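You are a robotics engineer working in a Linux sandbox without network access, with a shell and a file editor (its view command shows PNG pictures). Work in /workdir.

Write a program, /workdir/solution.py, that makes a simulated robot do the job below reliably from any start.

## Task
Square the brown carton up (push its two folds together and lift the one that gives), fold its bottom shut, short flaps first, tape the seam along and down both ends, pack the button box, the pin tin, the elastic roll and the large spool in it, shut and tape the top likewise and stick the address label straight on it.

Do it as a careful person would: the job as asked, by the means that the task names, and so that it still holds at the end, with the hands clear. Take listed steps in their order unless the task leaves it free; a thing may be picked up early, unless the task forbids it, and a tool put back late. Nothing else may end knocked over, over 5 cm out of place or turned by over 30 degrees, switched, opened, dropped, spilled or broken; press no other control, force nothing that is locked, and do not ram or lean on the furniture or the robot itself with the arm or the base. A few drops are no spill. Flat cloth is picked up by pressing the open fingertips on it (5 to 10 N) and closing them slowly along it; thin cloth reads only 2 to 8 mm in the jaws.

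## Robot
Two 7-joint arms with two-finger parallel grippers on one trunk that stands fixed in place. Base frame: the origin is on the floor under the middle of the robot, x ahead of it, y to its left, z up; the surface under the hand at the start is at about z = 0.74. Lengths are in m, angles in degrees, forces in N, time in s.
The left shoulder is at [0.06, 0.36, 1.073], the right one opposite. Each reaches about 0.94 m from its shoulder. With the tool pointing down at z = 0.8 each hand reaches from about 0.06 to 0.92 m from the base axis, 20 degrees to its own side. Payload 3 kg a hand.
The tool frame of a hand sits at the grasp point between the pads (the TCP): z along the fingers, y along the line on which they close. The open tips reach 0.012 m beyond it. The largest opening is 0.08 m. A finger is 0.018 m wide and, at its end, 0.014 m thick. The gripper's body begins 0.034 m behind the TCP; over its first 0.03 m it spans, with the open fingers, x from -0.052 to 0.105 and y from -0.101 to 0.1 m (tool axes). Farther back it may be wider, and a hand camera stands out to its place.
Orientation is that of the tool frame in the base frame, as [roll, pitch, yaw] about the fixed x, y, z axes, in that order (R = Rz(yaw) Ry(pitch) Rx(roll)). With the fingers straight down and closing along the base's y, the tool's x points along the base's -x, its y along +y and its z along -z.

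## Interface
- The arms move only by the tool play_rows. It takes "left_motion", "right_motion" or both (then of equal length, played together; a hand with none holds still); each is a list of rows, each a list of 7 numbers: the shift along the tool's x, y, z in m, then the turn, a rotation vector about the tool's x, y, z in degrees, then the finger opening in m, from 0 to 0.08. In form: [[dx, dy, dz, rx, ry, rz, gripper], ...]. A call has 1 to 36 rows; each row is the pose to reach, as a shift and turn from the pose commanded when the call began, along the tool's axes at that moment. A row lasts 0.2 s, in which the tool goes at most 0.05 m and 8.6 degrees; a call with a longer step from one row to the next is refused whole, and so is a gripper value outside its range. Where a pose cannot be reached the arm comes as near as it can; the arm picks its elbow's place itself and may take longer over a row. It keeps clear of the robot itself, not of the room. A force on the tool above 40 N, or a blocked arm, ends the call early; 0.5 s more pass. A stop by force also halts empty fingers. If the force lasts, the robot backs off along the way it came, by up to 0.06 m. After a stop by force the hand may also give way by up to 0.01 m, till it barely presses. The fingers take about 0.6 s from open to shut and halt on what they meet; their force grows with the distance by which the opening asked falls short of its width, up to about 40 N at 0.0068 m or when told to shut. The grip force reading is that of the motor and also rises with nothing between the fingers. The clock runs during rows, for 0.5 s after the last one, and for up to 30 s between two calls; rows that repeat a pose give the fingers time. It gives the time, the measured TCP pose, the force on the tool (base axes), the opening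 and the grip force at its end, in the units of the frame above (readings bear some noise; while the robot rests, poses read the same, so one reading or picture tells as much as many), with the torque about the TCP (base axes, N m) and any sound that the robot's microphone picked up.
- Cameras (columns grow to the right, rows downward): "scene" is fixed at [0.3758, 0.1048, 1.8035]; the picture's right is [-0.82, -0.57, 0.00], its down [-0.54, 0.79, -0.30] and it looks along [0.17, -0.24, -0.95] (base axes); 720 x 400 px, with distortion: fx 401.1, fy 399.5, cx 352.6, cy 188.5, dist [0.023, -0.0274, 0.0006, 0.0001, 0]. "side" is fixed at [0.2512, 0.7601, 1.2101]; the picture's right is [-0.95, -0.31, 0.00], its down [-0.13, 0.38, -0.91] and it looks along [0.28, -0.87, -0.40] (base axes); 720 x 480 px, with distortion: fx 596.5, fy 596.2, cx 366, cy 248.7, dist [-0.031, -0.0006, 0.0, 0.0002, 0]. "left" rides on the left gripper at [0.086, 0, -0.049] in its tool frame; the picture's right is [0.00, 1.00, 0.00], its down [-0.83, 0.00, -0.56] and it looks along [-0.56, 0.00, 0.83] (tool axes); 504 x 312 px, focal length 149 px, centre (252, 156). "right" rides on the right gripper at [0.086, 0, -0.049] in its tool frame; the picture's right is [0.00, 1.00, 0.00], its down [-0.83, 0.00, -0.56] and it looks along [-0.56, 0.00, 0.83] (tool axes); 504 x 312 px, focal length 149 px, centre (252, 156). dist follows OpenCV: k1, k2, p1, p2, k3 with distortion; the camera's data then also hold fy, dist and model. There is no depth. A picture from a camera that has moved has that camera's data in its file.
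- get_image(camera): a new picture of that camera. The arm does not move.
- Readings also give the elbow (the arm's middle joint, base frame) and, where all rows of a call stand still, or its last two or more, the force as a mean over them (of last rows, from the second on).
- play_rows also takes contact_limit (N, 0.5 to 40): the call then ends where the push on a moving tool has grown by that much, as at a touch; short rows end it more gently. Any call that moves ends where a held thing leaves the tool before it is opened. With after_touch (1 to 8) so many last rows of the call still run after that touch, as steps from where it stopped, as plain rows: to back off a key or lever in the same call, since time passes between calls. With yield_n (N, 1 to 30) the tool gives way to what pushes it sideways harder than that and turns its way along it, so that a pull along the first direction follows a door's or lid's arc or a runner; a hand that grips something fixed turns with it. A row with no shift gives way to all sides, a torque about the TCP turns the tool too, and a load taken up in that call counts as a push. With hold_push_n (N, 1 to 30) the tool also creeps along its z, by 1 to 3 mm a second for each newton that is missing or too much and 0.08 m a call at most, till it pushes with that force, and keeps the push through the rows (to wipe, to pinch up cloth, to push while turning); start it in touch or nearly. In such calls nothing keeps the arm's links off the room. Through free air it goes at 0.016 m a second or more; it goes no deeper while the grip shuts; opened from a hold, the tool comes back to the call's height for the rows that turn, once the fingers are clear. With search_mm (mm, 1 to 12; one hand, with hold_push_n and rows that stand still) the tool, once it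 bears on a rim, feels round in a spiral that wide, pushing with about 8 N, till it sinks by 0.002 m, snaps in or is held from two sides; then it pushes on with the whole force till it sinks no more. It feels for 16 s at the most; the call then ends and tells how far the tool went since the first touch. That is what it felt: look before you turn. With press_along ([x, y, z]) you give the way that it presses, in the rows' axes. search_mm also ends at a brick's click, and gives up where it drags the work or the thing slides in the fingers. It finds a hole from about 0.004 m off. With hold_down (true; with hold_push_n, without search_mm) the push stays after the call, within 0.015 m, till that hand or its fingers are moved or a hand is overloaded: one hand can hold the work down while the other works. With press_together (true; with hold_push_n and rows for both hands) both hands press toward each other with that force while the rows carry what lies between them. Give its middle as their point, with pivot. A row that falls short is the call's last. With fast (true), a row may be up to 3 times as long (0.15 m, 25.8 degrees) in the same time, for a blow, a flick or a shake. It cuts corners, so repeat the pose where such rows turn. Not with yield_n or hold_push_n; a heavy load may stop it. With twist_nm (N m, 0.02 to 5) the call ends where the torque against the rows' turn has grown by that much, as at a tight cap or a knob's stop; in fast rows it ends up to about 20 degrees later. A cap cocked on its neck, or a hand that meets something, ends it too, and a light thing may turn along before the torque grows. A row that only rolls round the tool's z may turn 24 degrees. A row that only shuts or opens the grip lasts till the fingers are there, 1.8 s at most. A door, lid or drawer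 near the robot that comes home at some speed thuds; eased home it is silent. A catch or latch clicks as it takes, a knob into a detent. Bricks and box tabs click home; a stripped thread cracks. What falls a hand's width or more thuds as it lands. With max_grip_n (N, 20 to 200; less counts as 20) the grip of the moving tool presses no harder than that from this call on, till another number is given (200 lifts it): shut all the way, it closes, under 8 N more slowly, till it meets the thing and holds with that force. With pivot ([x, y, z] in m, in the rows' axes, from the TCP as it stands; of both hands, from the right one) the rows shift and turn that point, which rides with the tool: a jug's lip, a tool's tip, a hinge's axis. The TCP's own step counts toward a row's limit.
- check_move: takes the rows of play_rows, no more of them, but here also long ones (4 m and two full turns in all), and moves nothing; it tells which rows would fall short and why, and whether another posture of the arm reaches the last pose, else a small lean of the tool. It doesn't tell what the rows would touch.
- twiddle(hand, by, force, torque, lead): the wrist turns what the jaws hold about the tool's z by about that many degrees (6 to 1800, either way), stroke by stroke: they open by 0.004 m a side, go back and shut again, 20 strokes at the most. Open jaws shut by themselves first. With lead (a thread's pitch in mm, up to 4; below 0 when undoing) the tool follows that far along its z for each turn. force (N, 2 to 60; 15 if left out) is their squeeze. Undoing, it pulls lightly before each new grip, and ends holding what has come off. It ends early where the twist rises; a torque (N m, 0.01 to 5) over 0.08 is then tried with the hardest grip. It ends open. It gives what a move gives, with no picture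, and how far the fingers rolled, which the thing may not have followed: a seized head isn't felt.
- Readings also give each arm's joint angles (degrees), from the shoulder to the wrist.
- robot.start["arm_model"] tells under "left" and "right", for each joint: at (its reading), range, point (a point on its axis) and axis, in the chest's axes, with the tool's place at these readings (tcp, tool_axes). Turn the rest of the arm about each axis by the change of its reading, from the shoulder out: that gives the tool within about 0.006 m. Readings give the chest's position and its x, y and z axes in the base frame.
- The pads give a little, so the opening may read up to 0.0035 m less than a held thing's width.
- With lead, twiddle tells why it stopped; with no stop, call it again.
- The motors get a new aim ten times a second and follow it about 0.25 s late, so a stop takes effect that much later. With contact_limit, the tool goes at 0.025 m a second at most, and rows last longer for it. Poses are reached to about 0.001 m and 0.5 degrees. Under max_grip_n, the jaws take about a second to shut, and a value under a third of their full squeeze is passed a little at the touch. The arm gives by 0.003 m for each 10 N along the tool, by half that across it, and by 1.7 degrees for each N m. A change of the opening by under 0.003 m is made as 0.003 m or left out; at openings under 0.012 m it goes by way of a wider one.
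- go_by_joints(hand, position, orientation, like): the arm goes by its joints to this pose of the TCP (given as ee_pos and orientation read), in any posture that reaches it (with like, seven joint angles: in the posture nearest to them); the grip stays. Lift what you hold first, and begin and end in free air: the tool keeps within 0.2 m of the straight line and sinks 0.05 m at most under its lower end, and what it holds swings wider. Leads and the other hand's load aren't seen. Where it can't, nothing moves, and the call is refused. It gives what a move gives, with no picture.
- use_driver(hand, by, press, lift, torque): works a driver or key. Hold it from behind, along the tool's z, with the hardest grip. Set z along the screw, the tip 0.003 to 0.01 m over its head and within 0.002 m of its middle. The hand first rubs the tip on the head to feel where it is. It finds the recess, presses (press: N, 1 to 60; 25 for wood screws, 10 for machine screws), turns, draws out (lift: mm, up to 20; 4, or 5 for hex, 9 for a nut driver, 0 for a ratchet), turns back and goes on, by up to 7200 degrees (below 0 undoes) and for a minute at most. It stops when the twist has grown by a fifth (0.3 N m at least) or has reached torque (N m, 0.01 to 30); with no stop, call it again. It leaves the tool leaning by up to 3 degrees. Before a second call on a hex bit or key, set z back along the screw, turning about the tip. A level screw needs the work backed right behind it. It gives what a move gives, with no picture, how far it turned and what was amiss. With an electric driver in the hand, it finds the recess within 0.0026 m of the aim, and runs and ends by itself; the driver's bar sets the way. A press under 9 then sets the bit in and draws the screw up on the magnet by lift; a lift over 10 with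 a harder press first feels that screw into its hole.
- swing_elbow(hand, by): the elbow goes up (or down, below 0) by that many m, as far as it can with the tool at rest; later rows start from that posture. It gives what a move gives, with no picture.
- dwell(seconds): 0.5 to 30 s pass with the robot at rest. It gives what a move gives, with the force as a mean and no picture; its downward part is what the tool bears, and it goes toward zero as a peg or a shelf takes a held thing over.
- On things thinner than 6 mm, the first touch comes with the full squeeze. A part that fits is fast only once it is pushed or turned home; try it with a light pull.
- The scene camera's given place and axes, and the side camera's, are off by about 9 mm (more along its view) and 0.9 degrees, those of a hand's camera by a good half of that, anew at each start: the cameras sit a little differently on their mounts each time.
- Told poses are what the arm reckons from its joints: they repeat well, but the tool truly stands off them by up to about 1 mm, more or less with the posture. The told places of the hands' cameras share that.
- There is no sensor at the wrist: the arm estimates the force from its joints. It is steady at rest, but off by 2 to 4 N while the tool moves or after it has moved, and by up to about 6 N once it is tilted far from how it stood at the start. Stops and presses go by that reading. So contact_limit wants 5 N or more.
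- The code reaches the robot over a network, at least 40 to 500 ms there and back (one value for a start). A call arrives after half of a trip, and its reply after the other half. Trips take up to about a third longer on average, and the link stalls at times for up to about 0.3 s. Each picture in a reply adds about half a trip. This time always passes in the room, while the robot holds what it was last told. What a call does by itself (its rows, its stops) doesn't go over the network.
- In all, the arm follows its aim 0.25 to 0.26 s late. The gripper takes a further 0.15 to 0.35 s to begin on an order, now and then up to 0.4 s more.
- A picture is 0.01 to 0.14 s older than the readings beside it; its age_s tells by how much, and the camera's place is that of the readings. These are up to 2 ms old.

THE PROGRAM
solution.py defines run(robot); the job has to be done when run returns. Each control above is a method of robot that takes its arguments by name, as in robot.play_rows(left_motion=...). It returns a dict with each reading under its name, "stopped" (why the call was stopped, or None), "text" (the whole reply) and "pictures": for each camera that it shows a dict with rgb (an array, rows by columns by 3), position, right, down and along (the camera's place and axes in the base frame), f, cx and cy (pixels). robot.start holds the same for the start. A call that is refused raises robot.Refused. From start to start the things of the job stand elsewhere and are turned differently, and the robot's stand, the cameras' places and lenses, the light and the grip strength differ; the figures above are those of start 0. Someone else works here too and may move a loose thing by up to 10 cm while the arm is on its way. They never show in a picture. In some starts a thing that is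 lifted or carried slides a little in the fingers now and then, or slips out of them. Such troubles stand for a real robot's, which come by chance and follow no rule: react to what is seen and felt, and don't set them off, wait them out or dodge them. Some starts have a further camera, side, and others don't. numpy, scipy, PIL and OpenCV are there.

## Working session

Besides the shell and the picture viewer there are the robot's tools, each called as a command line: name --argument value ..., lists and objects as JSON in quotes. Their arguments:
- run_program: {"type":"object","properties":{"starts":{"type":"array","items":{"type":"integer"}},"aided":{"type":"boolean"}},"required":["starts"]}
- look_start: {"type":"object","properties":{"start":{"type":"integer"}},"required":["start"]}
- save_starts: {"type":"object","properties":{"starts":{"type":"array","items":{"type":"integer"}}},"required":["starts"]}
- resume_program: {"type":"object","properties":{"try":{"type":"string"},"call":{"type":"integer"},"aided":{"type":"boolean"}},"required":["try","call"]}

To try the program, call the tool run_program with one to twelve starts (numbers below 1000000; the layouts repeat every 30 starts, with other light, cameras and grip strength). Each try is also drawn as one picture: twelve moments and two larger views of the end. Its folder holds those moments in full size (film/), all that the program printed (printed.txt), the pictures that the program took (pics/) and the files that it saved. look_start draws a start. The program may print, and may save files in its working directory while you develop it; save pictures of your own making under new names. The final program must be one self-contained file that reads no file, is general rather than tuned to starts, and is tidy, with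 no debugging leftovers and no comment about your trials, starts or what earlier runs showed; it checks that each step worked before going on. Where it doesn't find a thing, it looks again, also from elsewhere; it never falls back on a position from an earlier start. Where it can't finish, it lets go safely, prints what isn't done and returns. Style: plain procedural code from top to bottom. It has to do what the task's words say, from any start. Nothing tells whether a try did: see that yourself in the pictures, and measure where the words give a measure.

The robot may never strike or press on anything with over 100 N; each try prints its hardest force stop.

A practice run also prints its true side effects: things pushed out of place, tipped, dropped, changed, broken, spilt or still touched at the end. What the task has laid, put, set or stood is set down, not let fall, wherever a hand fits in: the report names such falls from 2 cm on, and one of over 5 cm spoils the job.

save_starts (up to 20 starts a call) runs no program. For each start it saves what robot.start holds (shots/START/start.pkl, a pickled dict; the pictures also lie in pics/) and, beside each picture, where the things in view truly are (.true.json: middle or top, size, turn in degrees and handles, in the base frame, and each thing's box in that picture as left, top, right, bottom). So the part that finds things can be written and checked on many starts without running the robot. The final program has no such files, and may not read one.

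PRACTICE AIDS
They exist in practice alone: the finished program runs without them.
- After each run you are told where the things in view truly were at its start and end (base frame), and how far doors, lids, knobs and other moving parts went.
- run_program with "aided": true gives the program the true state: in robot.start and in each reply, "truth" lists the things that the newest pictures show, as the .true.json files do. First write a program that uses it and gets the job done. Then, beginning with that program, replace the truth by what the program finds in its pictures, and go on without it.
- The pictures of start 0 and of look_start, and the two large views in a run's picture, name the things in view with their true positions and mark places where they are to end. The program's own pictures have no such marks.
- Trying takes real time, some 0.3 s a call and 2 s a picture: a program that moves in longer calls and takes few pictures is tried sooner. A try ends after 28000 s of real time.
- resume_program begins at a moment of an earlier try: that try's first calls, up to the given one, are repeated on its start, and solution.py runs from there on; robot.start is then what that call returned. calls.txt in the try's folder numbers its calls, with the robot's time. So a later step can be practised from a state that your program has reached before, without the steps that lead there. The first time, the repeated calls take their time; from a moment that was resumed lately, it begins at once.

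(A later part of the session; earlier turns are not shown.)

resume_program --try "031_start0" --call 87 --aided true

```text
start 0: the program ran to its end; ended at 197 s after 16 calls; force stops 8, the hardest at 60 N; side effects: np carton left is still touched; np carton back bottom is still touched; picture: runs/032_start0/film.png
truly, at the start (base frame, m): brown carton middle [0.58, -0.15, 0.742], turned -90.0 degrees; button box middle [0.453, 0.183, 0.76], turned -11.0 degrees; brown carton inside top [0.535, -0.15, 0.813], turned -90.0 degrees; pin tin middle [0.554, 0.158, 0.758], turned -19.0 degrees; elastic roll middle [0.474, 0.268, 0.76], turned -14.0 degrees; large spool middle [0.575, 0.244, 0.776], turned -14.0 degrees; address label middle [0.719, 0.07, 0.815], turned -90.0 degrees; notions board middle [0.514, 0.213, 0.744], turned -14.0 degrees; grey cardigan middle [0.745, 0.309, 0.768], its own corners (two of the hem, then the upper outer ends) [[0.753, 0.383, 0.743], [0.815, 0.23, 0.743], [0.744, 0.255, 0.745], [0.688, 0.311, 0.742]], the middle of its top edge [0.802, 0.337, 0.742], 16% lying open; brown carton back top flap middle [0.666, -0.29, 0.751], turned to 0.0 degrees (shut 90.0, open 0.0); brown carton back wall middle [0.58, -0.29, 0.751], turned to 178.0 degrees (shut 90.0, open 0.0); brown carton back bottom flap middle [0.494, -0.29, 0.751], turned to 0.0 degrees (shut 90.0, open 0.0); label feeder middle [0.745, 0.07, 0.777], turned -90.0 degrees; brown carton front top flap middle [0.666, -0.15, 0.742], turned to 0.0 degrees (shut 90.0, open 0.0); brown carton left top flap middle [0.662, -0.12, 0.748], turned to 0.0 degrees (shut 90.0, open 0.0); brown carton left wall middle [0.58, -0.12, 0.748], turned to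 2.0 degrees (shut 90.0, open 0.0)
truly, at the end (base frame, m): brown carton middle [0.463, -0.182, 0.89], turned -92.0 degrees; button box middle [0.453, 0.183, 0.76], turned -11.0 degrees; brown carton inside top [0.534, -0.22, 0.916], turned -92.0 degrees; pin tin middle [0.554, 0.158, 0.758], turned -19.0 degrees; elastic roll middle [0.474, 0.268, 0.76], turned -14.0 degrees; large spool middle [0.575, 0.244, 0.776], turned -14.0 degrees; address label middle [0.719, 0.071, 0.815], turned -90.0 degrees; brown carton back bottom flap middle [0.603, -0.255, 0.942], turned to 2.8 degrees (shut 90.0, open 0.0); brown carton left wall middle [0.538, -0.123, 0.972], turned to 90.4 degrees (shut 90.0, open 0.0); brown carton left top flap middle [0.539, -0.058, 0.921], turned to 2.4 degrees (shut 90.0, open 0.0); brown carton left bottom flap middle [0.536, -0.194, 0.987], turned to 57.0 degrees (shut 90.0, open 0.0); brown carton right bottom flap middle [0.532, -0.279, 0.872], turned to 58.4 degrees (shut 90.0, open 0.0); brown carton back wall middle [0.607, -0.185, 0.89], turned to 89.6 degrees (shut 90.0, open 0.0); brown carton back top flap middle [0.608, -0.116, 0.839], turned to 0.4 degrees (shut 90.0, open 0.0); brown carton front bottom flap middle [0.461, -0.251, 0.942], turned to -0.6 degrees (shut 90.0, open 0.0); brown carton right wall middle [0.533, -0.244, 0.809], turned to 90.4 degrees (shut 90.0, open 0.0)
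truly, parts that move: brown carton back top flap turns from 90 (shut) to 0 (open) degrees: 0 at the start, -0.4 to 0.4 on the way, 0.4 at the end; brown carton back wall turns from 90 (shut) to 0 (open) degrees: 178 at the start, 88.2 to 178 on the way, 89.6 at the end; brown carton back bottom flap turns from 90 (shut) to 0 (open) degrees: 0 at the start, -2 to 3.3 on the way, 2.8 at the end; brown carton front top flap turns from 90 (shut) to 0 (open) degrees: 0 at the start, 0 to 1.2 on the way, 0.7 at the end; brown carton left top flap turns from 90 (shut) to 0 (open) degrees: 0 at the start, 0 to 2.5 on the way, 2.4 at the end; brown carton left wall turns from 90 (shut) to 0 (open) degrees: 2 at the start, 2 to 91.8 on the way, 90.4 at the end; brown carton right bottom flap turns from 90 (shut) to 0 (open) degrees: 99.4 at the start, 58.4 to 100 on the way, 58.4 at the end; brown carton left bottom flap turns from 90 (shut) to 0 (open) degrees: 96.8 at the start, 57 to 97 on the way, 57 at the end
ol passed its limit at 50 N (the readings are from after the stop); the commanded pose is now the measured one
TRUTH 30 C [0.451, -0.186, 0.892] yaw -91.0 tilt 91 Bb=2 Bf=-1 Bl=57 Br=59 Tb=-0 Tl=2 Wb=89 Wl=91 Wr=91
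t=183.5 R p=[ 0.596  -0.2568  0.9663] err=49.9mm/2.2 F=[ 1.9 -3.5  1.8] w=0.0027 j=[  10   13  -14  125   66   67 -134]
   !! stopped in row 3 (right hand): the force on the tool passed its limit at 52 N (the readings are from after the stop); the commanded pose is now the measured one
TRUTH 60 C [0.454, -0.17, 0.892] yaw -91.0 tilt 91 Bb=3 Bf=-1 Bl=57 Br=58 Tb=0 Tf=1 Tl=2 Wb=88 Wl=92 Wr=92
t=184.6 R p=[ 0.5976 -0.2448  0.9594] err=59.5mm/2.4 F=[ 4.6 -2.5  0.2] w=0.0031 j=[  10   13  -13  126   67   66 -135]
   !! stopped in row 3 (right hand): the force on the tool passed its limit at 46 N (the readings are from after the stop); the commanded pose is now the measured one
TRUTH 100 C [0.457, -0.152, 0.889] yaw -91.0 tilt 90 Bb=2 Bf=-1 Bl=57 Br=58 Tb=-0 Tf=1 Tl=2 Wb=88 Wl=92 Wr=92
t=187.4 L p=[ 0.6008 -0.0325  0.9741] err=39.3mm/5.0 F=[ 0.5 -0.2  2.4] w=0.0 j=[ -12   30   45  112   51   36 -107]
TRUTH  C [0.457, -0.148, 0.89] yaw -91.0 tilt 90 Bb=1 Bf=-1 Bl=57 Br=58 Tb=-0 Tf=1 Tl=2 Wb=89 Wl=91 Wr=91
t=189.1 L p=[ 0.5987 -0.0819  0.9696] err=39.9mm/1.6 F=[-0.3  2.3  4.9] w=0.0 j=[  -7   34   48  110   56   25 -108]
   !! stopped in row 5 (left hand): the force on the tool passed its limit at 46 N (the readings are from after the stop); the commanded pose is now the measured one
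TRUTH 45 C [0.459, -0.172, 0.89] yaw -91.0 tilt 91 Bb=3 Bf=-1 Bl=57 Br=58 Tb=0 Tl=2 Wb=89 Wl=91 Wr=91
t=190.2 L p=[ 0.5998 -0.0931  0.97  ] err=66.0mm/1.3 F=[-0.2  2.   6. ] w=0.0 j=[  -6   35   48  109   55   24 -108]
   !! stopped in row 3 (left hand): the force on the tool passed its limit at 60 N (the readings are from after the stop); the commanded pose is now the measured one
TRUTH 100 C [0.46, -0.183, 0.89] yaw -91.0 tilt 91 Bb=3 Bf=-1 Bl=57 Br=58 Tb=-0 Tl=2 Wb=89 Wl=91 Wr=91
t=197.3 L p=[ 0.6043 -0.0935  0.969 ] err=21.0mm/1.8 F=[0.4 4.1 3.1] w=0.0 j=[  -6   36   48  108   55   24 -108]
t=197.3 R p=[ 0.6014 -0.2778  0.9603] err=25.3mm/4.6 F=[-0.5 -2.5  4.2] w=0.0027 j=[   8   13  -14  125   66   66 -135]
   !! stopped in row 4 (left hand): the force on the tool passed its limit at 51 N (the readings are from after the stop); the commanded pose is now the measured one
TRUTH  C [0.463, -0.182, 0.89] yaw -92.0 tilt 90 Bb=3 Bf=-1 Bl=57 Br=58 Tb=0 Tl=2 Wb=90 Wl=90 Wr=90
```

```bash
cd /workdir; ls; ls runs | tail -5; cat solution.py; cat w/lib.py
```

```text
pics
runs
shots
solution.py
start0
w
028_start0
029_start0
030_start0
031_start0
032_start0
import sys;sys.path.insert(0,'/workdir/w')
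from lib import *
def run(robot):
    init(robot)
    c=V(0.589,-0.168,0.912)
    hf=c+0.072*Y;hb=c-0.072*Y
    RL=rot(X,-55)@down(-90);RR=rot(X,55)@down(90)
    def sweep(h,a,b,r=0.048):
        hh,o,R=(hf,Y,RL) if h=='left' else (hb,-Y,RR)
        move(**{h:[(on_flap(hh,o,g,r,R),R,0.0) for g in np.linspace(a,b,int(abs(b-a)/8)+2)[1:]]},hold=2);show(b)
    move(right=[(V(0.59,-0.34,1.03),down(45),0.0),(on_flap(hb,-Y,0,0.048,RR,0.03),RR)],left=[(V(0.59,0.05,1.06),down(-45),0.08),(c+V(0,0.033,0.1),down(-90))])
    go('left',c+V(0,0.033,0.05),quiet=True)
    go('left',c+V(0,0.033,0.005),v=0.01,hold=2);show()
    pic('side','s1')
    go('right',on_flap(hb,-Y,0,0.048,RR,0.003),quiet=True)
    sweep('right',0,30);sweep('right',30,60);sweep('right',60,100)
    pic('side','s2')
    move(left=[(c+V(0,0.04,0.1),None),(c+V(0,0.13,0.1),RL,0.0),(on_flap(hf,Y,0,0.048,RL,0.01),RL)]);show()
    sweep('left',0,45);sweep('left',45,100)
    pic('side','s3')
    dwell(5)
    move(left=[(on_flap(hf,Y,g,0.048,RL),RL) for g in(75,50,25,0)],right=[(on_flap(hb,-Y,g,0.048,RR),RR) for g in(75,50,25,0)],v=0.01,hold=2);show()
    pic('side','s4')
import numpy as np, json, os, sys, time, pickle, cv2
from scipy.spatial.transform import Rotation as Rot
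np.set_printoptions(precision=4,suppress=True,linewidth=200)
X,Y,Z=np.eye(3)
S={'cmd':{},'g':{},'n':0}
def V(*a): return np.array(a,float)
def unit(v): v=np.array(v,float); return v/np.linalg.norm(v)
def rot(ax,deg): return Rot.from_rotvec(unit(ax)*np.radians(deg)).as_matrix()
def frame(z,x):
    z=unit(z);x=np.array(x,float);x=unit(x-z*(x@z))
    return np.c_[x,np.cross(z,x),z]
def down(yaw=0): return rot(Z,yaw)@frame(-Z,-X)
def meas(h):
    r=S['r']; return np.array(r[h+'_ee_pos']), Rot.from_euler('xyz',r[h+'_orientation'],degrees=True).as_matrix()
def force(h): return np.array(S['r'][h+'_force'])
def width(h): return S['r'][h+'_width']
def init(robot):
    S['robot']=robot;S['r']=robot.start
    if 'left_ee_pos' not in S['r']: S['r']=robot.dwell(seconds=0.5)
    for h in('left','right'):
        S['cmd'][h]=meas(h);S['g'][h]=0.08 if width(h)>0.078 else 0.0
    import glob
    if robot.start.get('time',1)>0:
        t=S['r']['time']
        fs=[f for f in glob.glob('/workdir/w/states/*.pkl') if 0<=t-float(os.path.basename(f).split('_')[0])+0.05<40]
        best=None
        for f in fs:
            d=pickle.load(open(f,'rb'))
            e=max(np.linalg.norm(d['at'][h]-meas(h)[0]) for h in('left','right'))
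            if e<0.0012 and (best is None or (d['t'],os.path.getmtime(f))>best[0]): best=((d['t'],os.path.getmtime(f)),d)
        if best: S.update(best[1]['S']);print('restored state of t=',best[0][0],'now',t)
def key(a=True): return '/workdir/w/states/%.1f_%d.pkl'%(S['r']['time'],os.getpid())
def save():
    pickle.dump({'t':S['r']['time'],'at':{h:meas(h)[0] for h in('left','right')},'S':{k:v for k,v in S.items() if k not in('robot','r')}},open(key(),'wb'))
def sync(h): S['cmd'][h]=meas(h)
def ang(A,B): return np.degrees(Rot.from_matrix(A.T@B).magnitude())
def lerp(a,b,t):
    return (a[0]+(b[0]-a[0])*t, a[1]@Rot.from_rotvec(Rot.from_matrix(a[1].T@b[1]).as_rotvec()*t).as_matrix())
def move(left=None,right=None,v=0.04,w=8.0,hold=0,quiet=False,**kw):
    """each: list of (p,R[,g]) ; None entries keep."""
    paths={h:(p if isinstance(p,list) else [p]) for h,p in(('left',left),('right',right)) if p is not None}
    n=max(len(p) for p in paths.values())
    cur={h:S['cmd'][h] for h in paths}; g={h:S['g'][h] for h in paths}
    rows={h:[] for h in paths}
    for i in range(n):
        nxt={};k=1
        for h,p in paths.items():
            q=p[min(i,len(p)-1)]
            nxt[h]=(cur[h][0] if q[0] is None else np.array(q[0],float),cur[h][1] if q[1] is None else q[1])
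            if len(q)>2: g[h]=q[2]
            k=max(k,int(np.ceil(np.linalg.norm(nxt[h][0]-cur[h][0])/v-1e-6)),int(np.ceil(ang(cur[h][1],nxt[h][1])/w-1e-6)))
        for h in paths:
            rows[h]+=[lerp(cur[h],nxt[h],j/k)+(g[h],) for j in range(1,k+1)]
        cur=nxt
    for h in paths: rows[h]+=[rows[h][-1]]*hold
    N=len(next(iter(rows.values())));i=0
    while i<N:
        j=i+1
        while j<N and j-i<36 and all(ang(S['cmd'][h][1],rows[h][j][1])<170 for h in paths): j+=1
        a={}
        for h in paths:
            p0,R0=S['cmd'][h]
            a[h+'_motion']=[[float(x) for x in list(R0.T@(p-p0))+list(np.degrees(Rot.from_matrix(R0.T@R).as_rotvec()))+[gg]] for p,R,gg in rows[h][i:j]]
        r=S['r']=S['robot'].play_rows(**a,**kw)
        for h in paths:
            S['cmd'][h]=rows[h][j-1][:2];S['g'][h]=rows[h][j-1][2]
            e=np.linalg.norm(meas(h)[0]-S['cmd'][h][0]);ea=ang(meas(h)[1],S['cmd'][h][1])
            if r['stopped'] or 'hold_push_n' in kw or 'yield_n' in kw or e>0.012 or ea>6: sync(h)
            if not quiet: print(f"t={r['time']:.1f} {h[0].upper()} p={meas(h)[0]} err={e*1000:.1f}mm/{ea:.1f} F={force(h)} w={width(h)} j={np.round(r[h+'_joint angles']).astype(int)}")
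        ex=[l for l in r['text'].split('\n') if not l.startswith(('stops so far','time','left_','right_','chest','left joints','right joints'))]
        if r['stopped'] or ex: print('   !!',' | '.join(ex)[:260])
        save()
        if r['stopped']: return r
        i=j
    return r
def grip(h,g,hold=3,**kw): return move(**{h:(None,None,g)},hold=hold,**kw)
def rel(h,d,**kw): return move(**{h:(S['cmd'][h][0]+np.array(d,float),None)},**kw)
def go(h,p,R=None,g=None,**kw): return move(**{h:(p,R) if g is None else (p,R,g)},**kw)
def joints(h,p,R,like=None):
    kw={} if like is None else {'like':[float(x) for x in like]}
    r=S['r']=S['robot'].go_by_joints(hand=h,position=[float(x) for x in p],orientation=[float(x) for x in Rot.from_matrix(R).as_euler('xyz',degrees=True)],**kw)
    sync(h);print(f"t={r['time']:.1f} {h[0].upper()} byjoints p={meas(h)[0]} j={np.round(r[h+'_joint angles']).astype(int)}",r['stopped'])
    save();return r
def dwell(s):
    S['r']=S['robot'].dwell(seconds=s); return S['r']
def pic(cam,name=None):
    r=S['robot'].get_image(camera=cam);p=r['pictures'][cam]
    if 'truth' in r: S['r']['truth']=r['truth']
    if name:
        cv2.imwrite(name+'.png',p['rgb'][:,:,::-1]);pickle.dump((p,r.get('truth')),open(name+'.pkl','wb'))
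    return p
def truth(): return {t['name']:t for t in S['r'].get('truth',[])}
def show(tag='',full=False):
    T=truth();o=[]
    for n,t in T.items():
        if n=='brown carton': o.insert(0,f"C {t['centre']} yaw {t['yaw']} tilt {t['tilt']}")
        elif 'now' in t: o.append({'wall':'W','bottom':'B','top':'T'}[n.split()[3]]+n.split()[2][0]+f"={t['now']:.0f}")
        elif 'tape gun' in n:
            if S.get('showgun'): o.append(f"gun {t['centre']} yaw {t['yaw']} tilt {t['tilt']} h {t['handles'][0]}")
        elif 'tape' in n: o.append(f"{n} {({k:v for k,v in t.items() if k not in('name','box')})}")
    print('TRUTH',tag,' '.join(o[:1]+sorted(o[1:])))
    if full: print(T)
def ray(p,uv):
    uv=np.array(uv,float).reshape(-1,1,2)
    K=np.array([[p['f'],0,p['cx']],[0,p.get('fy',p['f']),p['cy']],[0,0,1]])
    n=cv2.undistortPoints(uv,K,np.array(p.get('dist',[0]*5),float)).reshape(-1,2)
    return n[:,:1]*np.array(p['right'])+n[:,1:]*np.array(p['down'])+np.array(p['along'])
def onz(p,uv,z):
    d=ray(p,uv);o=np.array(p['position']);return o+d*((z-o[2])/d[:,2:])
def proj(p,P):
    P=np.array(P,float);q=(P.reshape(-1,3)-np.array(p['position']))@np.array([p['right'],p['down'],p['along']]).T
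    x,y=q[:,0]/q[:,2],q[:,1]/q[:,2]
    k1,k2,p1,p2,k3=p.get('dist',[0]*5);r2=np.minimum(x*x+y*y,4);s=1+k1*r2+k2*r2*r2+k3*r2**3
    u=(x*s+2*p1*x*y+p2*(r2+2*x*x))*p['f']+p['cx'];v=(y*s+p1*(r2+2*y*y)+2*p2*x*y)*p.get('fy',p['f'])+p['cy']
    u[q[:,2]<=0.005]=-1e4
    return np.c_[u,v].reshape(P.shape[:-1]+(2,))
def load(f):
    p=json.load(open(f+'.json'));p['rgb']=cv2.imread(f+'.png')[:,:,::-1];return p
def ortho(p,o,a,b,na,nb,res):
    """rows along a, cols along b"""
    A,B=np.meshgrid(np.arange(na),np.arange(nb),indexing='ij')
    uv=proj(p,np.array(o)+A[...,None]*res*np.array(a)+B[...,None]*res*np.array(b)).astype(np.float32)
    return cv2.remap(np.ascontiguousarray(p['rgb']),uv[...,0],uv[...,1],cv2.INTER_CUBIC)
ROLLER=V(-0.197,-0.034,0.0)  # in tool axes
def gunpose(c,n,t,th):
    """roller centre c; n into the surface; t travel; th: angle of n from a towards b"""
    n=unit(n);t=unit(t);s,k=np.sin(np.radians(th)),np.cos(np.radians(th))
    a=n*k+t*s; b=n*s-t*k
    R=np.c_[-a,b,-np.cross(a,b)]
    return np.array(c)-R@ROLLER,R
def hold_poses(c,u,az,half,off,al=50,open_=0.04):
    """both hands on the short walls; c centre, u long axis (to the left), az azimuth about u, off contact offset along mid-up"""
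    up=rot(u,az)@Z;out={}
    for h,s in(('left',1),('right',-1)):
        z=-s*u*np.cos(np.radians(al))-up*np.sin(np.radians(al))
        R=frame(z,up)
        tip=c+off+s*u*half
        out[h]=(tip-R@V(0.009,0,0.012),R,open_)
    return out
TIPS=np.array([[sx*0.009,sy*0.014,0.012] for sx in(1,-1) for sy in(1,-1)])
def on_flap(hinge,out,gam,r,R,gap=0.0):
    """TCP so that the closed fingertip touches the outer face of a flap turned in by gam, r from its hinge"""
    s,c=np.sin(np.radians(gam)),np.cos(np.radians(gam))
    d=Z*c-out*s;n=out*c+Z*s
    P=TIPS@R.T
    return hinge+d*(r-P.mean(0)@d)+n*(0.00175+gap-(P@n).min())
```

```bash
cd /workdir; cat runs/031_start0/calls.txt | tail -30; cat w/mont.py; cat w/ik.py
```

```text
67 111.9 s play_rows
68 113.2 s play_rows
69 115.1 s play_rows
70 116.8 s play_rows
71 121.4 s play_rows
72 122.5 s play_rows
73 124.7 s play_rows
74 126.9 s play_rows
75 127.0 s get_image
76 127.2 s get_image
77 130.8 s play_rows
78 134.6 s play_rows
79 155.2 s dwell
80 158.4 s play_rows
81 159.7 s play_rows
82 161.1 s play_rows
83 164.3 s play_rows
84 165.3 s play_rows
85 167.2 s play_rows
86 171.4 s play_rows
87 173.2 s play_rows
88 174.2 s play_rows
89 176.2 s play_rows
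90 177.2 s play_rows
91 178.6 s play_rows
92 179.8 s play_rows
93 179.9 s get_image
94 181.1 s play_rows
95 182.1 s play_rows
96 182.2 s get_image
import sys,cv2,numpy as np
# usage: mont.py out ncols scale files...
out=sys.argv[1];nc=int(sys.argv[2]);sc=float(sys.argv[3])
ims=[]
for f in sys.argv[4:]:
    crop=None
    if '@' in f:
        f,c=f.split('@');crop=[int(v) for v in c.split(',')]
    im=cv2.imread(f)
    if crop: im=im[crop[1]:crop[3],crop[0]:crop[2]]
    im=cv2.resize(im,None,fx=sc,fy=sc,interpolation=cv2.INTER_CUBIC if sc>1 else cv2.INTER_AREA)
    cv2.putText(im,f.split('/')[-1][:-4],(3,14),0,0.5,(0,255,255),1)
    ims.append(im)
H=max(i.shape[0] for i in ims);W=max(i.shape[1] for i in ims)
nr=(len(ims)+nc-1)//nc
M=np.zeros((nr*H,nc*W,3),np.uint8)
for k,i in enumerate(ims): M[k//nc*H:k//nc*H+i.shape[0],k%nc*W:k%nc*W+i.shape[1]]=i
cv2.imwrite(out,M)
import numpy as np,pickle
from scipy.spatial.transform import Rotation as Rot
_s=pickle.load(open('/workdir/shots/0/start.pkl','rb'));AM=_s['arm_model'];CH=np.array([0,0,1.073])
M={h:{k:np.array(v,float) for k,v in AM[h].items()} for h in AM}
def _rot(a,t):
    K=np.array([[0,-a[2],a[1]],[a[2],0,-a[0]],[-a[1],a[0],0]])
    return np.eye(3)+np.sin(t)[:,None,None]*K+(1-np.cos(t))[:,None,None]*(K@K)
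def fk(h,q):
    """q (N,7) deg -> p,R,points,axes"""
    m=M[h];q=np.atleast_2d(q);N=len(q);R=np.tile(np.eye(3),(N,1,1));t=np.zeros((N,3));P=[];A=[]
    for i in range(7):
        a=m['axis'][i]/np.linalg.norm(m['axis'][i]);p=m['point'][i]
        P.append(R@p+t+CH);A.append(R@a)
        Ri=_rot(a,np.radians(q[:,i]-m['at'][i]))
        t=t+np.einsum('nij,nj->ni',R,p-Ri@p);R=R@Ri
    return R@m['tcp']+t+CH,R@m['tool_axes'].T,np.stack(P,1),np.stack(A,1)
def solve(h,p,R,q,it=60,bias=0.3):
    m=M[h];lo,hi=m['range'].T;q=np.array(np.atleast_2d(q),float);mid=(lo+hi)/2;half=(hi-lo)/2
    for k in range(it):
        pp,RR,P,A=fk(h,q)
        e=np.c_[p-pp,0.3*Rot.from_matrix(R@RR.transpose(0,2,1)).as_rotvec()]
        J=np.concatenate([np.cross(A,pp[:,None]-P),0.3*A],2).transpose(0,2,1)
        Ji=J.transpose(0,2,1)@np.linalg.inv(J@J.transpose(0,2,1)+1e-4*np.eye(6))
        dq=np.einsum('nij,nj->ni',Ji,e)
        if k<it-8:
            n=-bias*((q-mid)/half)**5;n[:,2]-=bias*0.15*np.radians(q[:,2])
            dq+=n-np.einsum('nij,nj->ni',Ji@J,n)
        dq*=np.minimum(1,0.4/np.abs(dq).max(1,keepdims=True).clip(1e-9))
        q=np.clip(q+np.degrees(dq),lo,hi)
    pp,RR,P,A=fk(h,q)
    err=np.linalg.norm(np.c_[p-pp,0.3*Rot.from_matrix(R@RR.transpose(0,2,1)).as_rotvec()],axis=1)
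    return q,err,np.minimum(q-lo,hi-q).min(1),P
HOME=np.array([10,15,0,120,0,45,0.])
def path(h,poses,q0=None):
    """follow poses from natural posture; returns joints, errs, margins"""
    q=HOME if q0 is None else q0;Q=[];E=[];G=[]
    for i,(p,R) in enumerate(poses):
        q,e,g,P=solve(h,p,R,q,it=60 if i==0 else 20);Q.append(q[0]);E.append(e[0]);G.append(g[0])
    return np.array(Q),np.array(E),np.array(G)
def allsol(h,p,R,n=40,seed=0):
    lo,hi=M[h]['range'].T;rg=np.random.default_rng(seed);q=rg.uniform(lo,hi,(n,7));q[:,:3]=rg.uniform([-60,-30,-60],[60,60,60],(n,3))
    q,e,g,P=solve(h,p,R,q,it=100);ok=e<0.002;o=[]
    for i in np.argsort(-g):
        if ok[i] and all(np.abs(q[i]-x).max()>25 for x,_,_ in o): o.append((q[i],g[i],P[i]))
    return o
```

resume_program --try "031_start0" --call 88 --aided true

```text
start 0: the program ran to its end; ended at 201 s after 16 calls; force stops 3, the hardest at 51 N; side effects: np carton back bottom is still touched; np carton front bottom is still touched; picture: runs/033_start0/film.png
truly, at the start (base frame, m): brown carton middle [0.58, -0.15, 0.742], turned -90.0 degrees; button box middle [0.453, 0.183, 0.76], turned -11.0 degrees; brown carton inside top [0.535, -0.15, 0.813], turned -90.0 degrees; pin tin middle [0.554, 0.158, 0.758], turned -19.0 degrees; elastic roll middle [0.474, 0.268, 0.76], turned -14.0 degrees; large spool middle [0.575, 0.244, 0.776], turned -14.0 degrees; address label middle [0.719, 0.07, 0.815], turned -90.0 degrees; notions board middle [0.514, 0.213, 0.744], turned -14.0 degrees; grey cardigan middle [0.745, 0.309, 0.768], its own corners (two of the hem, then the upper outer ends) [[0.753, 0.383, 0.743], [0.815, 0.23, 0.743], [0.744, 0.255, 0.745], [0.688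, 0.311, 0.742]], the middle of its top edge [0.802, 0.337, 0.742], 16% lying open; brown carton back top flap middle [0.666, -0.29, 0.751], turned to 0.0 degrees (shut 90.0, open 0.0); brown carton back wall middle [0.58, -0.29, 0.751], turned to 178.0 degrees (shut 90.0, open 0.0); brown carton back bottom flap middle [0.494, -0.29, 0.751], turned to 0.0 degrees (shut 90.0, open 0.0); label feeder middle [0.745, 0.07, 0.777], turned -90.0 degrees; brown carton front top flap middle [0.666, -0.15, 0.742], turned to 0.0 degrees (shut 90.0, open 0.0); brown carton left top flap middle [0.662, -0.12, 0.748], turned to 0.0 degrees (shut 90.0, open 0.0); brown carton left wall middle [0.58, -0.12, 0.748], turned to 2.0 degrees (shut 90.0, open 0.0)
truly, at the end (base frame, m): brown carton middle [0.601, -0.064, 0.861], turned 180.0 degrees; button box middle [0.453, 0.183, 0.76], turned -11.0 degrees; brown carton inside top [0.6, -0.136, 0.906], turned 180.0 degrees; pin tin middle [0.554, 0.158, 0.758], turned -19.0 degrees; elastic roll middle [0.474, 0.268, 0.76], turned -14.0 degrees; large spool middle [0.575, 0.244, 0.776], turned -14.0 degrees; address label middle [0.719, 0.071, 0.815], turned -90.0 degrees; brown carton back bottom flap middle [0.6, -0.206, 0.948], turned to 2.3 degrees (shut 90.0, open 0.0); brown carton front bottom flap middle [0.601, -0.067, 0.948], turned to 5.3 degrees (shut 90.0, open 0.0); brown carton back wall middle [0.6, -0.208, 0.861], turned to 90.0 degrees (shut 90.0, open 0.0); brown carton right bottom flap middle [0.529, -0.135, 0.926], turned to 59.2 degrees (shut 90.0, open 0.0); brown carton left bottom flap middle [0.672, -0.136, 0.927], turned to 57.4 degrees (shut 90.0, open 0.0); brown carton right wall middle [0.499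, -0.135, 0.861], turned to 90.0 degrees (shut 90.0, open 0.0); brown carton back top flap middle [0.6, -0.206, 0.775], turned to 1.8 degrees (shut 90.0, open 0.0); brown carton left wall middle [0.702, -0.137, 0.861], turned to 90.0 degrees (shut 90.0, open 0.0); brown carton right top flap middle [0.499, -0.135, 0.779], turned to -0.0 degrees (shut 90.0, open 0.0)
truly, parts that move: brown carton back top flap turns from 90 (shut) to 0 (open) degrees: 0 at the start, 0 to 1.9 on the way, 1.8 at the end; brown carton back wall turns from 90 (shut) to 0 (open) degrees: 178 at the start, 90 to 178 on the way, 90 at the end; brown carton back bottom flap turns from 90 (shut) to 0 (open) degrees: 0 at the start, -0.1 to 13.2 on the way, 2.3 at the end; brown carton front top flap turns from 90 (shut) to 0 (open) degrees: 0 at the start, 0 to 12.8 on the way, 12.8 at the end; brown carton left top flap turns from 90 (shut) to 0 (open) degrees: 0 at the start, 0 to 0 on the way, 0 at the end; brown carton left wall turns from 90 (shut) to 0 (open) degrees: 2 at the start, 2 to 90 on the way, 90 at the end; brown carton right bottom flap turns from 90 (shut) to 0 (open) degrees: 59.2 at the start, 59.2 to 92.7 on the way, 59.2 at the end; brown carton left bottom flap turns from 90 (shut) to 0 (open) degrees: 57.3 at the start, 57.3 to 93.6 on the way, 57.4 at the end
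  20  78 -11  68 -42]
t=178.6 R p=[ 0.588  -0.2876  0.9673] err=1.4mm/0.4 F=[0.  1.6 3.2] w=0.0 j=[   9   13  -18  125   63   72 -136]
t=181.6 L p=[ 0.5881 -0.1355  0.9208] err=3.9mm/1.4 F=[-1.4  0.5  8.3] w=0.0792 j=[ 28  42  19  82 -13  58 -40]
TRUTH  C [0.598, -0.097, 0.861] yaw 179.0 tilt 90 Bb=-0 Bf=1 Bl=92 Br=91 Tf=1 Tr=-0 Wb=92 Wl=88 Wr=88
t=184.5 R p=[ 0.5887 -0.2314  0.9627] err=3.5mm/0.4 F=[-0.6 -3.9  3.9] w=0.0 j=[  16   13  -18  126   68   68 -135]
TRUTH 30 C [0.598, -0.085, 0.861] yaw -180.0 tilt 88 Bb=13 Bf=1 Bl=93 Br=93 Tf=4 Tr=-0 Wb=93 Wl=87 Wr=87
t=186.3 R p=[ 0.5888 -0.2151  0.9486] err=4.2mm/0.5 F=[ 1.2 -5.2  3.5] w=0.0 j=[  17   14  -17  126   70   66 -136]
TRUTH 60 C [0.598, -0.064, 0.86] yaw -179.0 tilt 88 Bb=10 Bf=1 Bl=94 Br=93 Tb=0 Tf=8 Wb=93 Wl=87 Wr=87
t=188.5 R p=[ 0.589  -0.2064  0.9213] err=5.6mm/0.7 F=[-1.1 -8.2  2.5] w=0.0 j=[  17   18  -16  126   73   64 -138]
TRUTH 100 C [0.598, -0.047, 0.86] yaw 179.0 tilt 89 Bb=3 Bf=8 Bl=91 Br=90 Tb=0 Tf=13 Wb=92 Wl=88 Wr=88
t=191.8 L p=[ 0.5894 -0.0686  0.9808] err=13.9mm/0.9 F=[-1.6  1.9 36.4] w=0.0 j=[ -13   32   52  113   57   28 -111]
TRUTH  C [0.597, -0.041, 0.861] yaw 180.0 tilt 90 Bb=-0 Bf=5 Bl=58 Br=59 Tb=0 Tr=-0 Wb=90 Wl=90 Wr=90
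t=192.7 L p=[ 0.5896 -0.0739  0.9729] err=47.3mm/0.7 F=[-0.8 -0.5  8.1] w=0.0 j=[ -11   33   50  112   55   27 -109]
   !! stopped in row 2 (left hand): the force on the tool passed its limit at 40 N (the readings are from after the stop); the commanded pose is now the measured one
TRUTH 45 C [0.597, -0.039, 0.861] yaw 180.0 tilt 90 Bb=-0 Bf=1 Bl=57 Br=59 Tb=1 Tr=-0 Wb=91 Wl=89 Wr=89
t=193.8 L p=[ 0.5931 -0.0952  0.9727] err=66.0mm/1.2 F=[-0.2  5.3  8.6] w=0.0 j=[  -7   35   48  109   53   25 -106]
   !! stopped in row 3 (left hand): the force on the tool passed its limit at 51 N (the readings are from after the stop); the commanded pose is now the measured one
TRUTH 100 C [0.6, -0.055, 0.861] yaw 180.0 tilt 90 Bb=2 Bf=5 Bl=57 Br=59 Tb=1 Tr=-0 Wb=90 Wl=90 Wr=90
t=200.9 L p=[ 0.5942 -0.1039  0.9726] err=25.8mm/2.0 F=[-1.   3.6  6. ] w=0.0 j=[  -5   35   47  108   51   25 -104]
t=200.9 R p=[ 0.5916 -0.2239  0.9294] err=49.9mm/1.9 F=[-0.2 -0.9  2.7] w=0.0 j=[  16   16  -16  126   72   64 -138]
   !! stopped in row 4 (left hand): the force on the tool passed its limit at 46 N (the readings are from after the stop); the commanded pose is now the measured one
TRUTH  C [0.601, -0.064, 0.861] yaw 180.0 tilt 90 Bb=2 Bf=5 Bl=57 Br=59 Tb=2 Tr=-0 Wb=90 Wl=90 Wr=90
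```

```bash
cd /workdir; ls w; for i in 001 002 003 004 005 006 007 008 009; do echo $i: $(ls runs/${i}_*/ | tr '\n' ' '); done; cat shots/0/pics/000_scene.true.json | head -c 3500
```

```text
__pycache__
a.png
ik.py
lib.py
mont.py
scene0.png
scene1.png
states
001:
002:
003: calls.txt film film.png pics printed.txt solution.py
004: calls.txt film film.png l0.pkl l0.png l1.pkl l1.png l2.pkl l2.png l3.pkl l3.png l4.pkl l4.png l9.pkl l9.png pics printed.txt r0.pkl r0.png solution.py
005: calls.txt film film.png h0.pkl h0.png h0_pose.pkl h1.pkl h1.png h1_pose.pkl h2.pkl h2.png h2_pose.pkl l0.pkl l0.png l1.pkl l1.png l2.pkl l2.png l9.pkl l9.png l9_pose.pkl pics printed.txt r0.pkl r0.png solution.py
006: calls.txt film film.png l0.pkl l0.png l1.pkl l1.png l2.pkl l2.png l9.pkl l9.png l9_pose.pkl pics printed.txt r0.pkl r0.png solution.py
007: c1.pkl c1.png calls.txt film film.png pics printed.txt s1.pkl s1.png s2.pkl s2.png s3.pkl s3.png solution.py
008: calls.txt film film.png pics printed.txt s_a10.pkl s_a10.png s_a20.pkl s_a20.png s_a35.pkl s_a35.png s_a50.pkl s_a50.png s_a65.pkl s_a65.png s_b25.pkl s_b25.png s_b25w.pkl s_b25w.png s_b45.pkl s_b45.png s_touch.pkl s_touch.png solution.py
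009: calls.txt film film.png pics printed.txt s_a10.pkl s_a10.png s_a20.pkl s_a20.png s_a35.pkl s_a35.png s_a4.pkl s_a4.png s_a50.pkl s_a50.png solution.py
{"time_s": 0.0, "things": [{"name": "brown carton", "centre": [0.58, -0.15, 0.742], "size": [0.2, 0.101, 0.004], "yaw": -90.0, "tilt": 0, "foot_top_z": [0.74, 0.743]}, {"name": "button box", "centre": [0.453, 0.183, 0.76], "size": [0.07, 0.048, 0.024], "yaw": -11.0, "tilt": 0, "foot_top_z": [0.748, 0.772], "box": [295, 306, 329, 342]}, {"name": "brown carton inside", "top": [0.535, -0.15, 0.813], "size": [0.188, 0.128], "yaw": -90.0}, {"name": "pin tin", "centre": [0.554, 0.158, 0.758], "size": [0.06, 0.044, 0.02], "yaw": -19.0, "tilt": 0, "foot_top_z": [0.748, 0.768], "box": [272, 277, 299, 306]}, {"name": "elastic roll", "centre": [0.474, 0.268, 0.76], "size": [0.054, 0.054, 0.024], "yaw": -14.0, "tilt": 0, "foot_top_z": [0.748, 0.772], "box": [277, 337, 297, 362]}, {"name": "large spool", "centre": [0.575, 0.244, 0.776], "size": [0.04, 0.04, 0.056], "yaw": -14.0, "tilt": 0, "foot_top_z": [0.748, 0.804], "box": [245, 308, 267, 324]}, {"name": "address label", "centre": [0.719, 0.07, 0.815], "size": [0.076, 0.114, 0.0], "yaw": -90.0, "tilt": 0, "foot_top_z": [0.814, 0.816], "box": [223, 199, 278, 248]}, {"name": "notions board", "centre": [0.514, 0.213, 0.744], "size": [0.2, 0.17, 0.008], "yaw": -14.0, "tilt": 0, "foot_top_z": [0.74, 0.748], "box": [239, 267, 338, 374]}, {"name": "grey cardigan", "centre": [0.745, 0.309, 0.768], "corners": [[0.67, 0.242, 0.745], [0.809, 0.224, 0.743], [0.813, 0.341, 0.748], [0.658, 0.347, 0.776]], "top_z": 0.832, "own_corners": [[0.753, 0.383, 0.743], [0.815, 0.23, 0.743], [0.744, 0.255, 0.745], [0.688, 0.311, 0.742]], "lies_open": 0.16, "neck": [0.802, 0.337, 0.742], "box": [155, 257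, 230, 327]}, {"name": "brown carton back top flap", "centre": [0.666, -0.29, 0.751], "handles": [[0.694, -0.29, 0.751]], "moves": "turns", "axis": [0.0, 1.0, 0.0], "pivot": [0.631, -0.29, 0.751], "now": 0.0, "shut_open": [90.0, 0.0], "box": [319, 105, 378, 169]}, {"name": "brown carton back wall", "centre": [0.58, -0.29, 0.751], "moves": "turns", "axis": [-1.0, 0.0, 0.0], "pivot": [0.58, -0.39, 0.749], "now": 178.0, "shut_open": [90.0, 0.0], "box": [340, 116, 408, 189]}, {"name": "brown carton back bottom flap", "centre": [0.494, -0.29, 0.751], "handles": [[0.467, -0.322, 0.751]], "moves": "turns", "axis": [0.0, -1.0, 0.0], "pivot": [0.529, -0.29, 0.751], "now": 0.0, "shut_open": [90.0, 0.0], "box": [371, 135, 429, 202]}, {"name": "label feeder", "centre": [0.745, 0.07, 0.777], "size": [0.12, 0.118, 0.075], "yaw": -90.0, "tilt": 0, "foot_top_z": [0.74, 0.815], "box": [210, 187, 278, 252]}, {"name": "brown carton front top flap", "centre": [0.666, -0.15, 0.742], "handles": [[0.694, -0.15, 0.742]], "moves": "turns", "axis": [0.0, -1.0, 0.0], "pivot": [0.631, -0.15, 0.742], "now": 0.0, "shut_open": [90.0, 0.0], "box": [290, 156, 340, 205]}, {"name": "brown carton left top flap", "centre": [0.662, -0.12, 0.748], "handles": [[0.69, -0.12, 0.748]], "moves": "turns", "axis": [0.0, 1.0, -0.03], "pivot": [0.627, -0.12, 0.748], "now": 0.0, "shut_open": [90.0, 0.0], "box": [292, 158, 340, 210]}, {"name": "brown carton left wall", "centre": [0.58, -0.12, 0.748], "moves": "turns", "axis": [-1.0, 0.0, 0.0], "pivot": [0.58, -0.19, 0.749], "now": 2.0, "shut_open": [90.0, 0.0], "box": [311, 170, 368, 230]}]}ls: cannot access 'runs/001_*/': No such file or directory
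ls: cannot access 'runs/002_*/': No such file or directory
```

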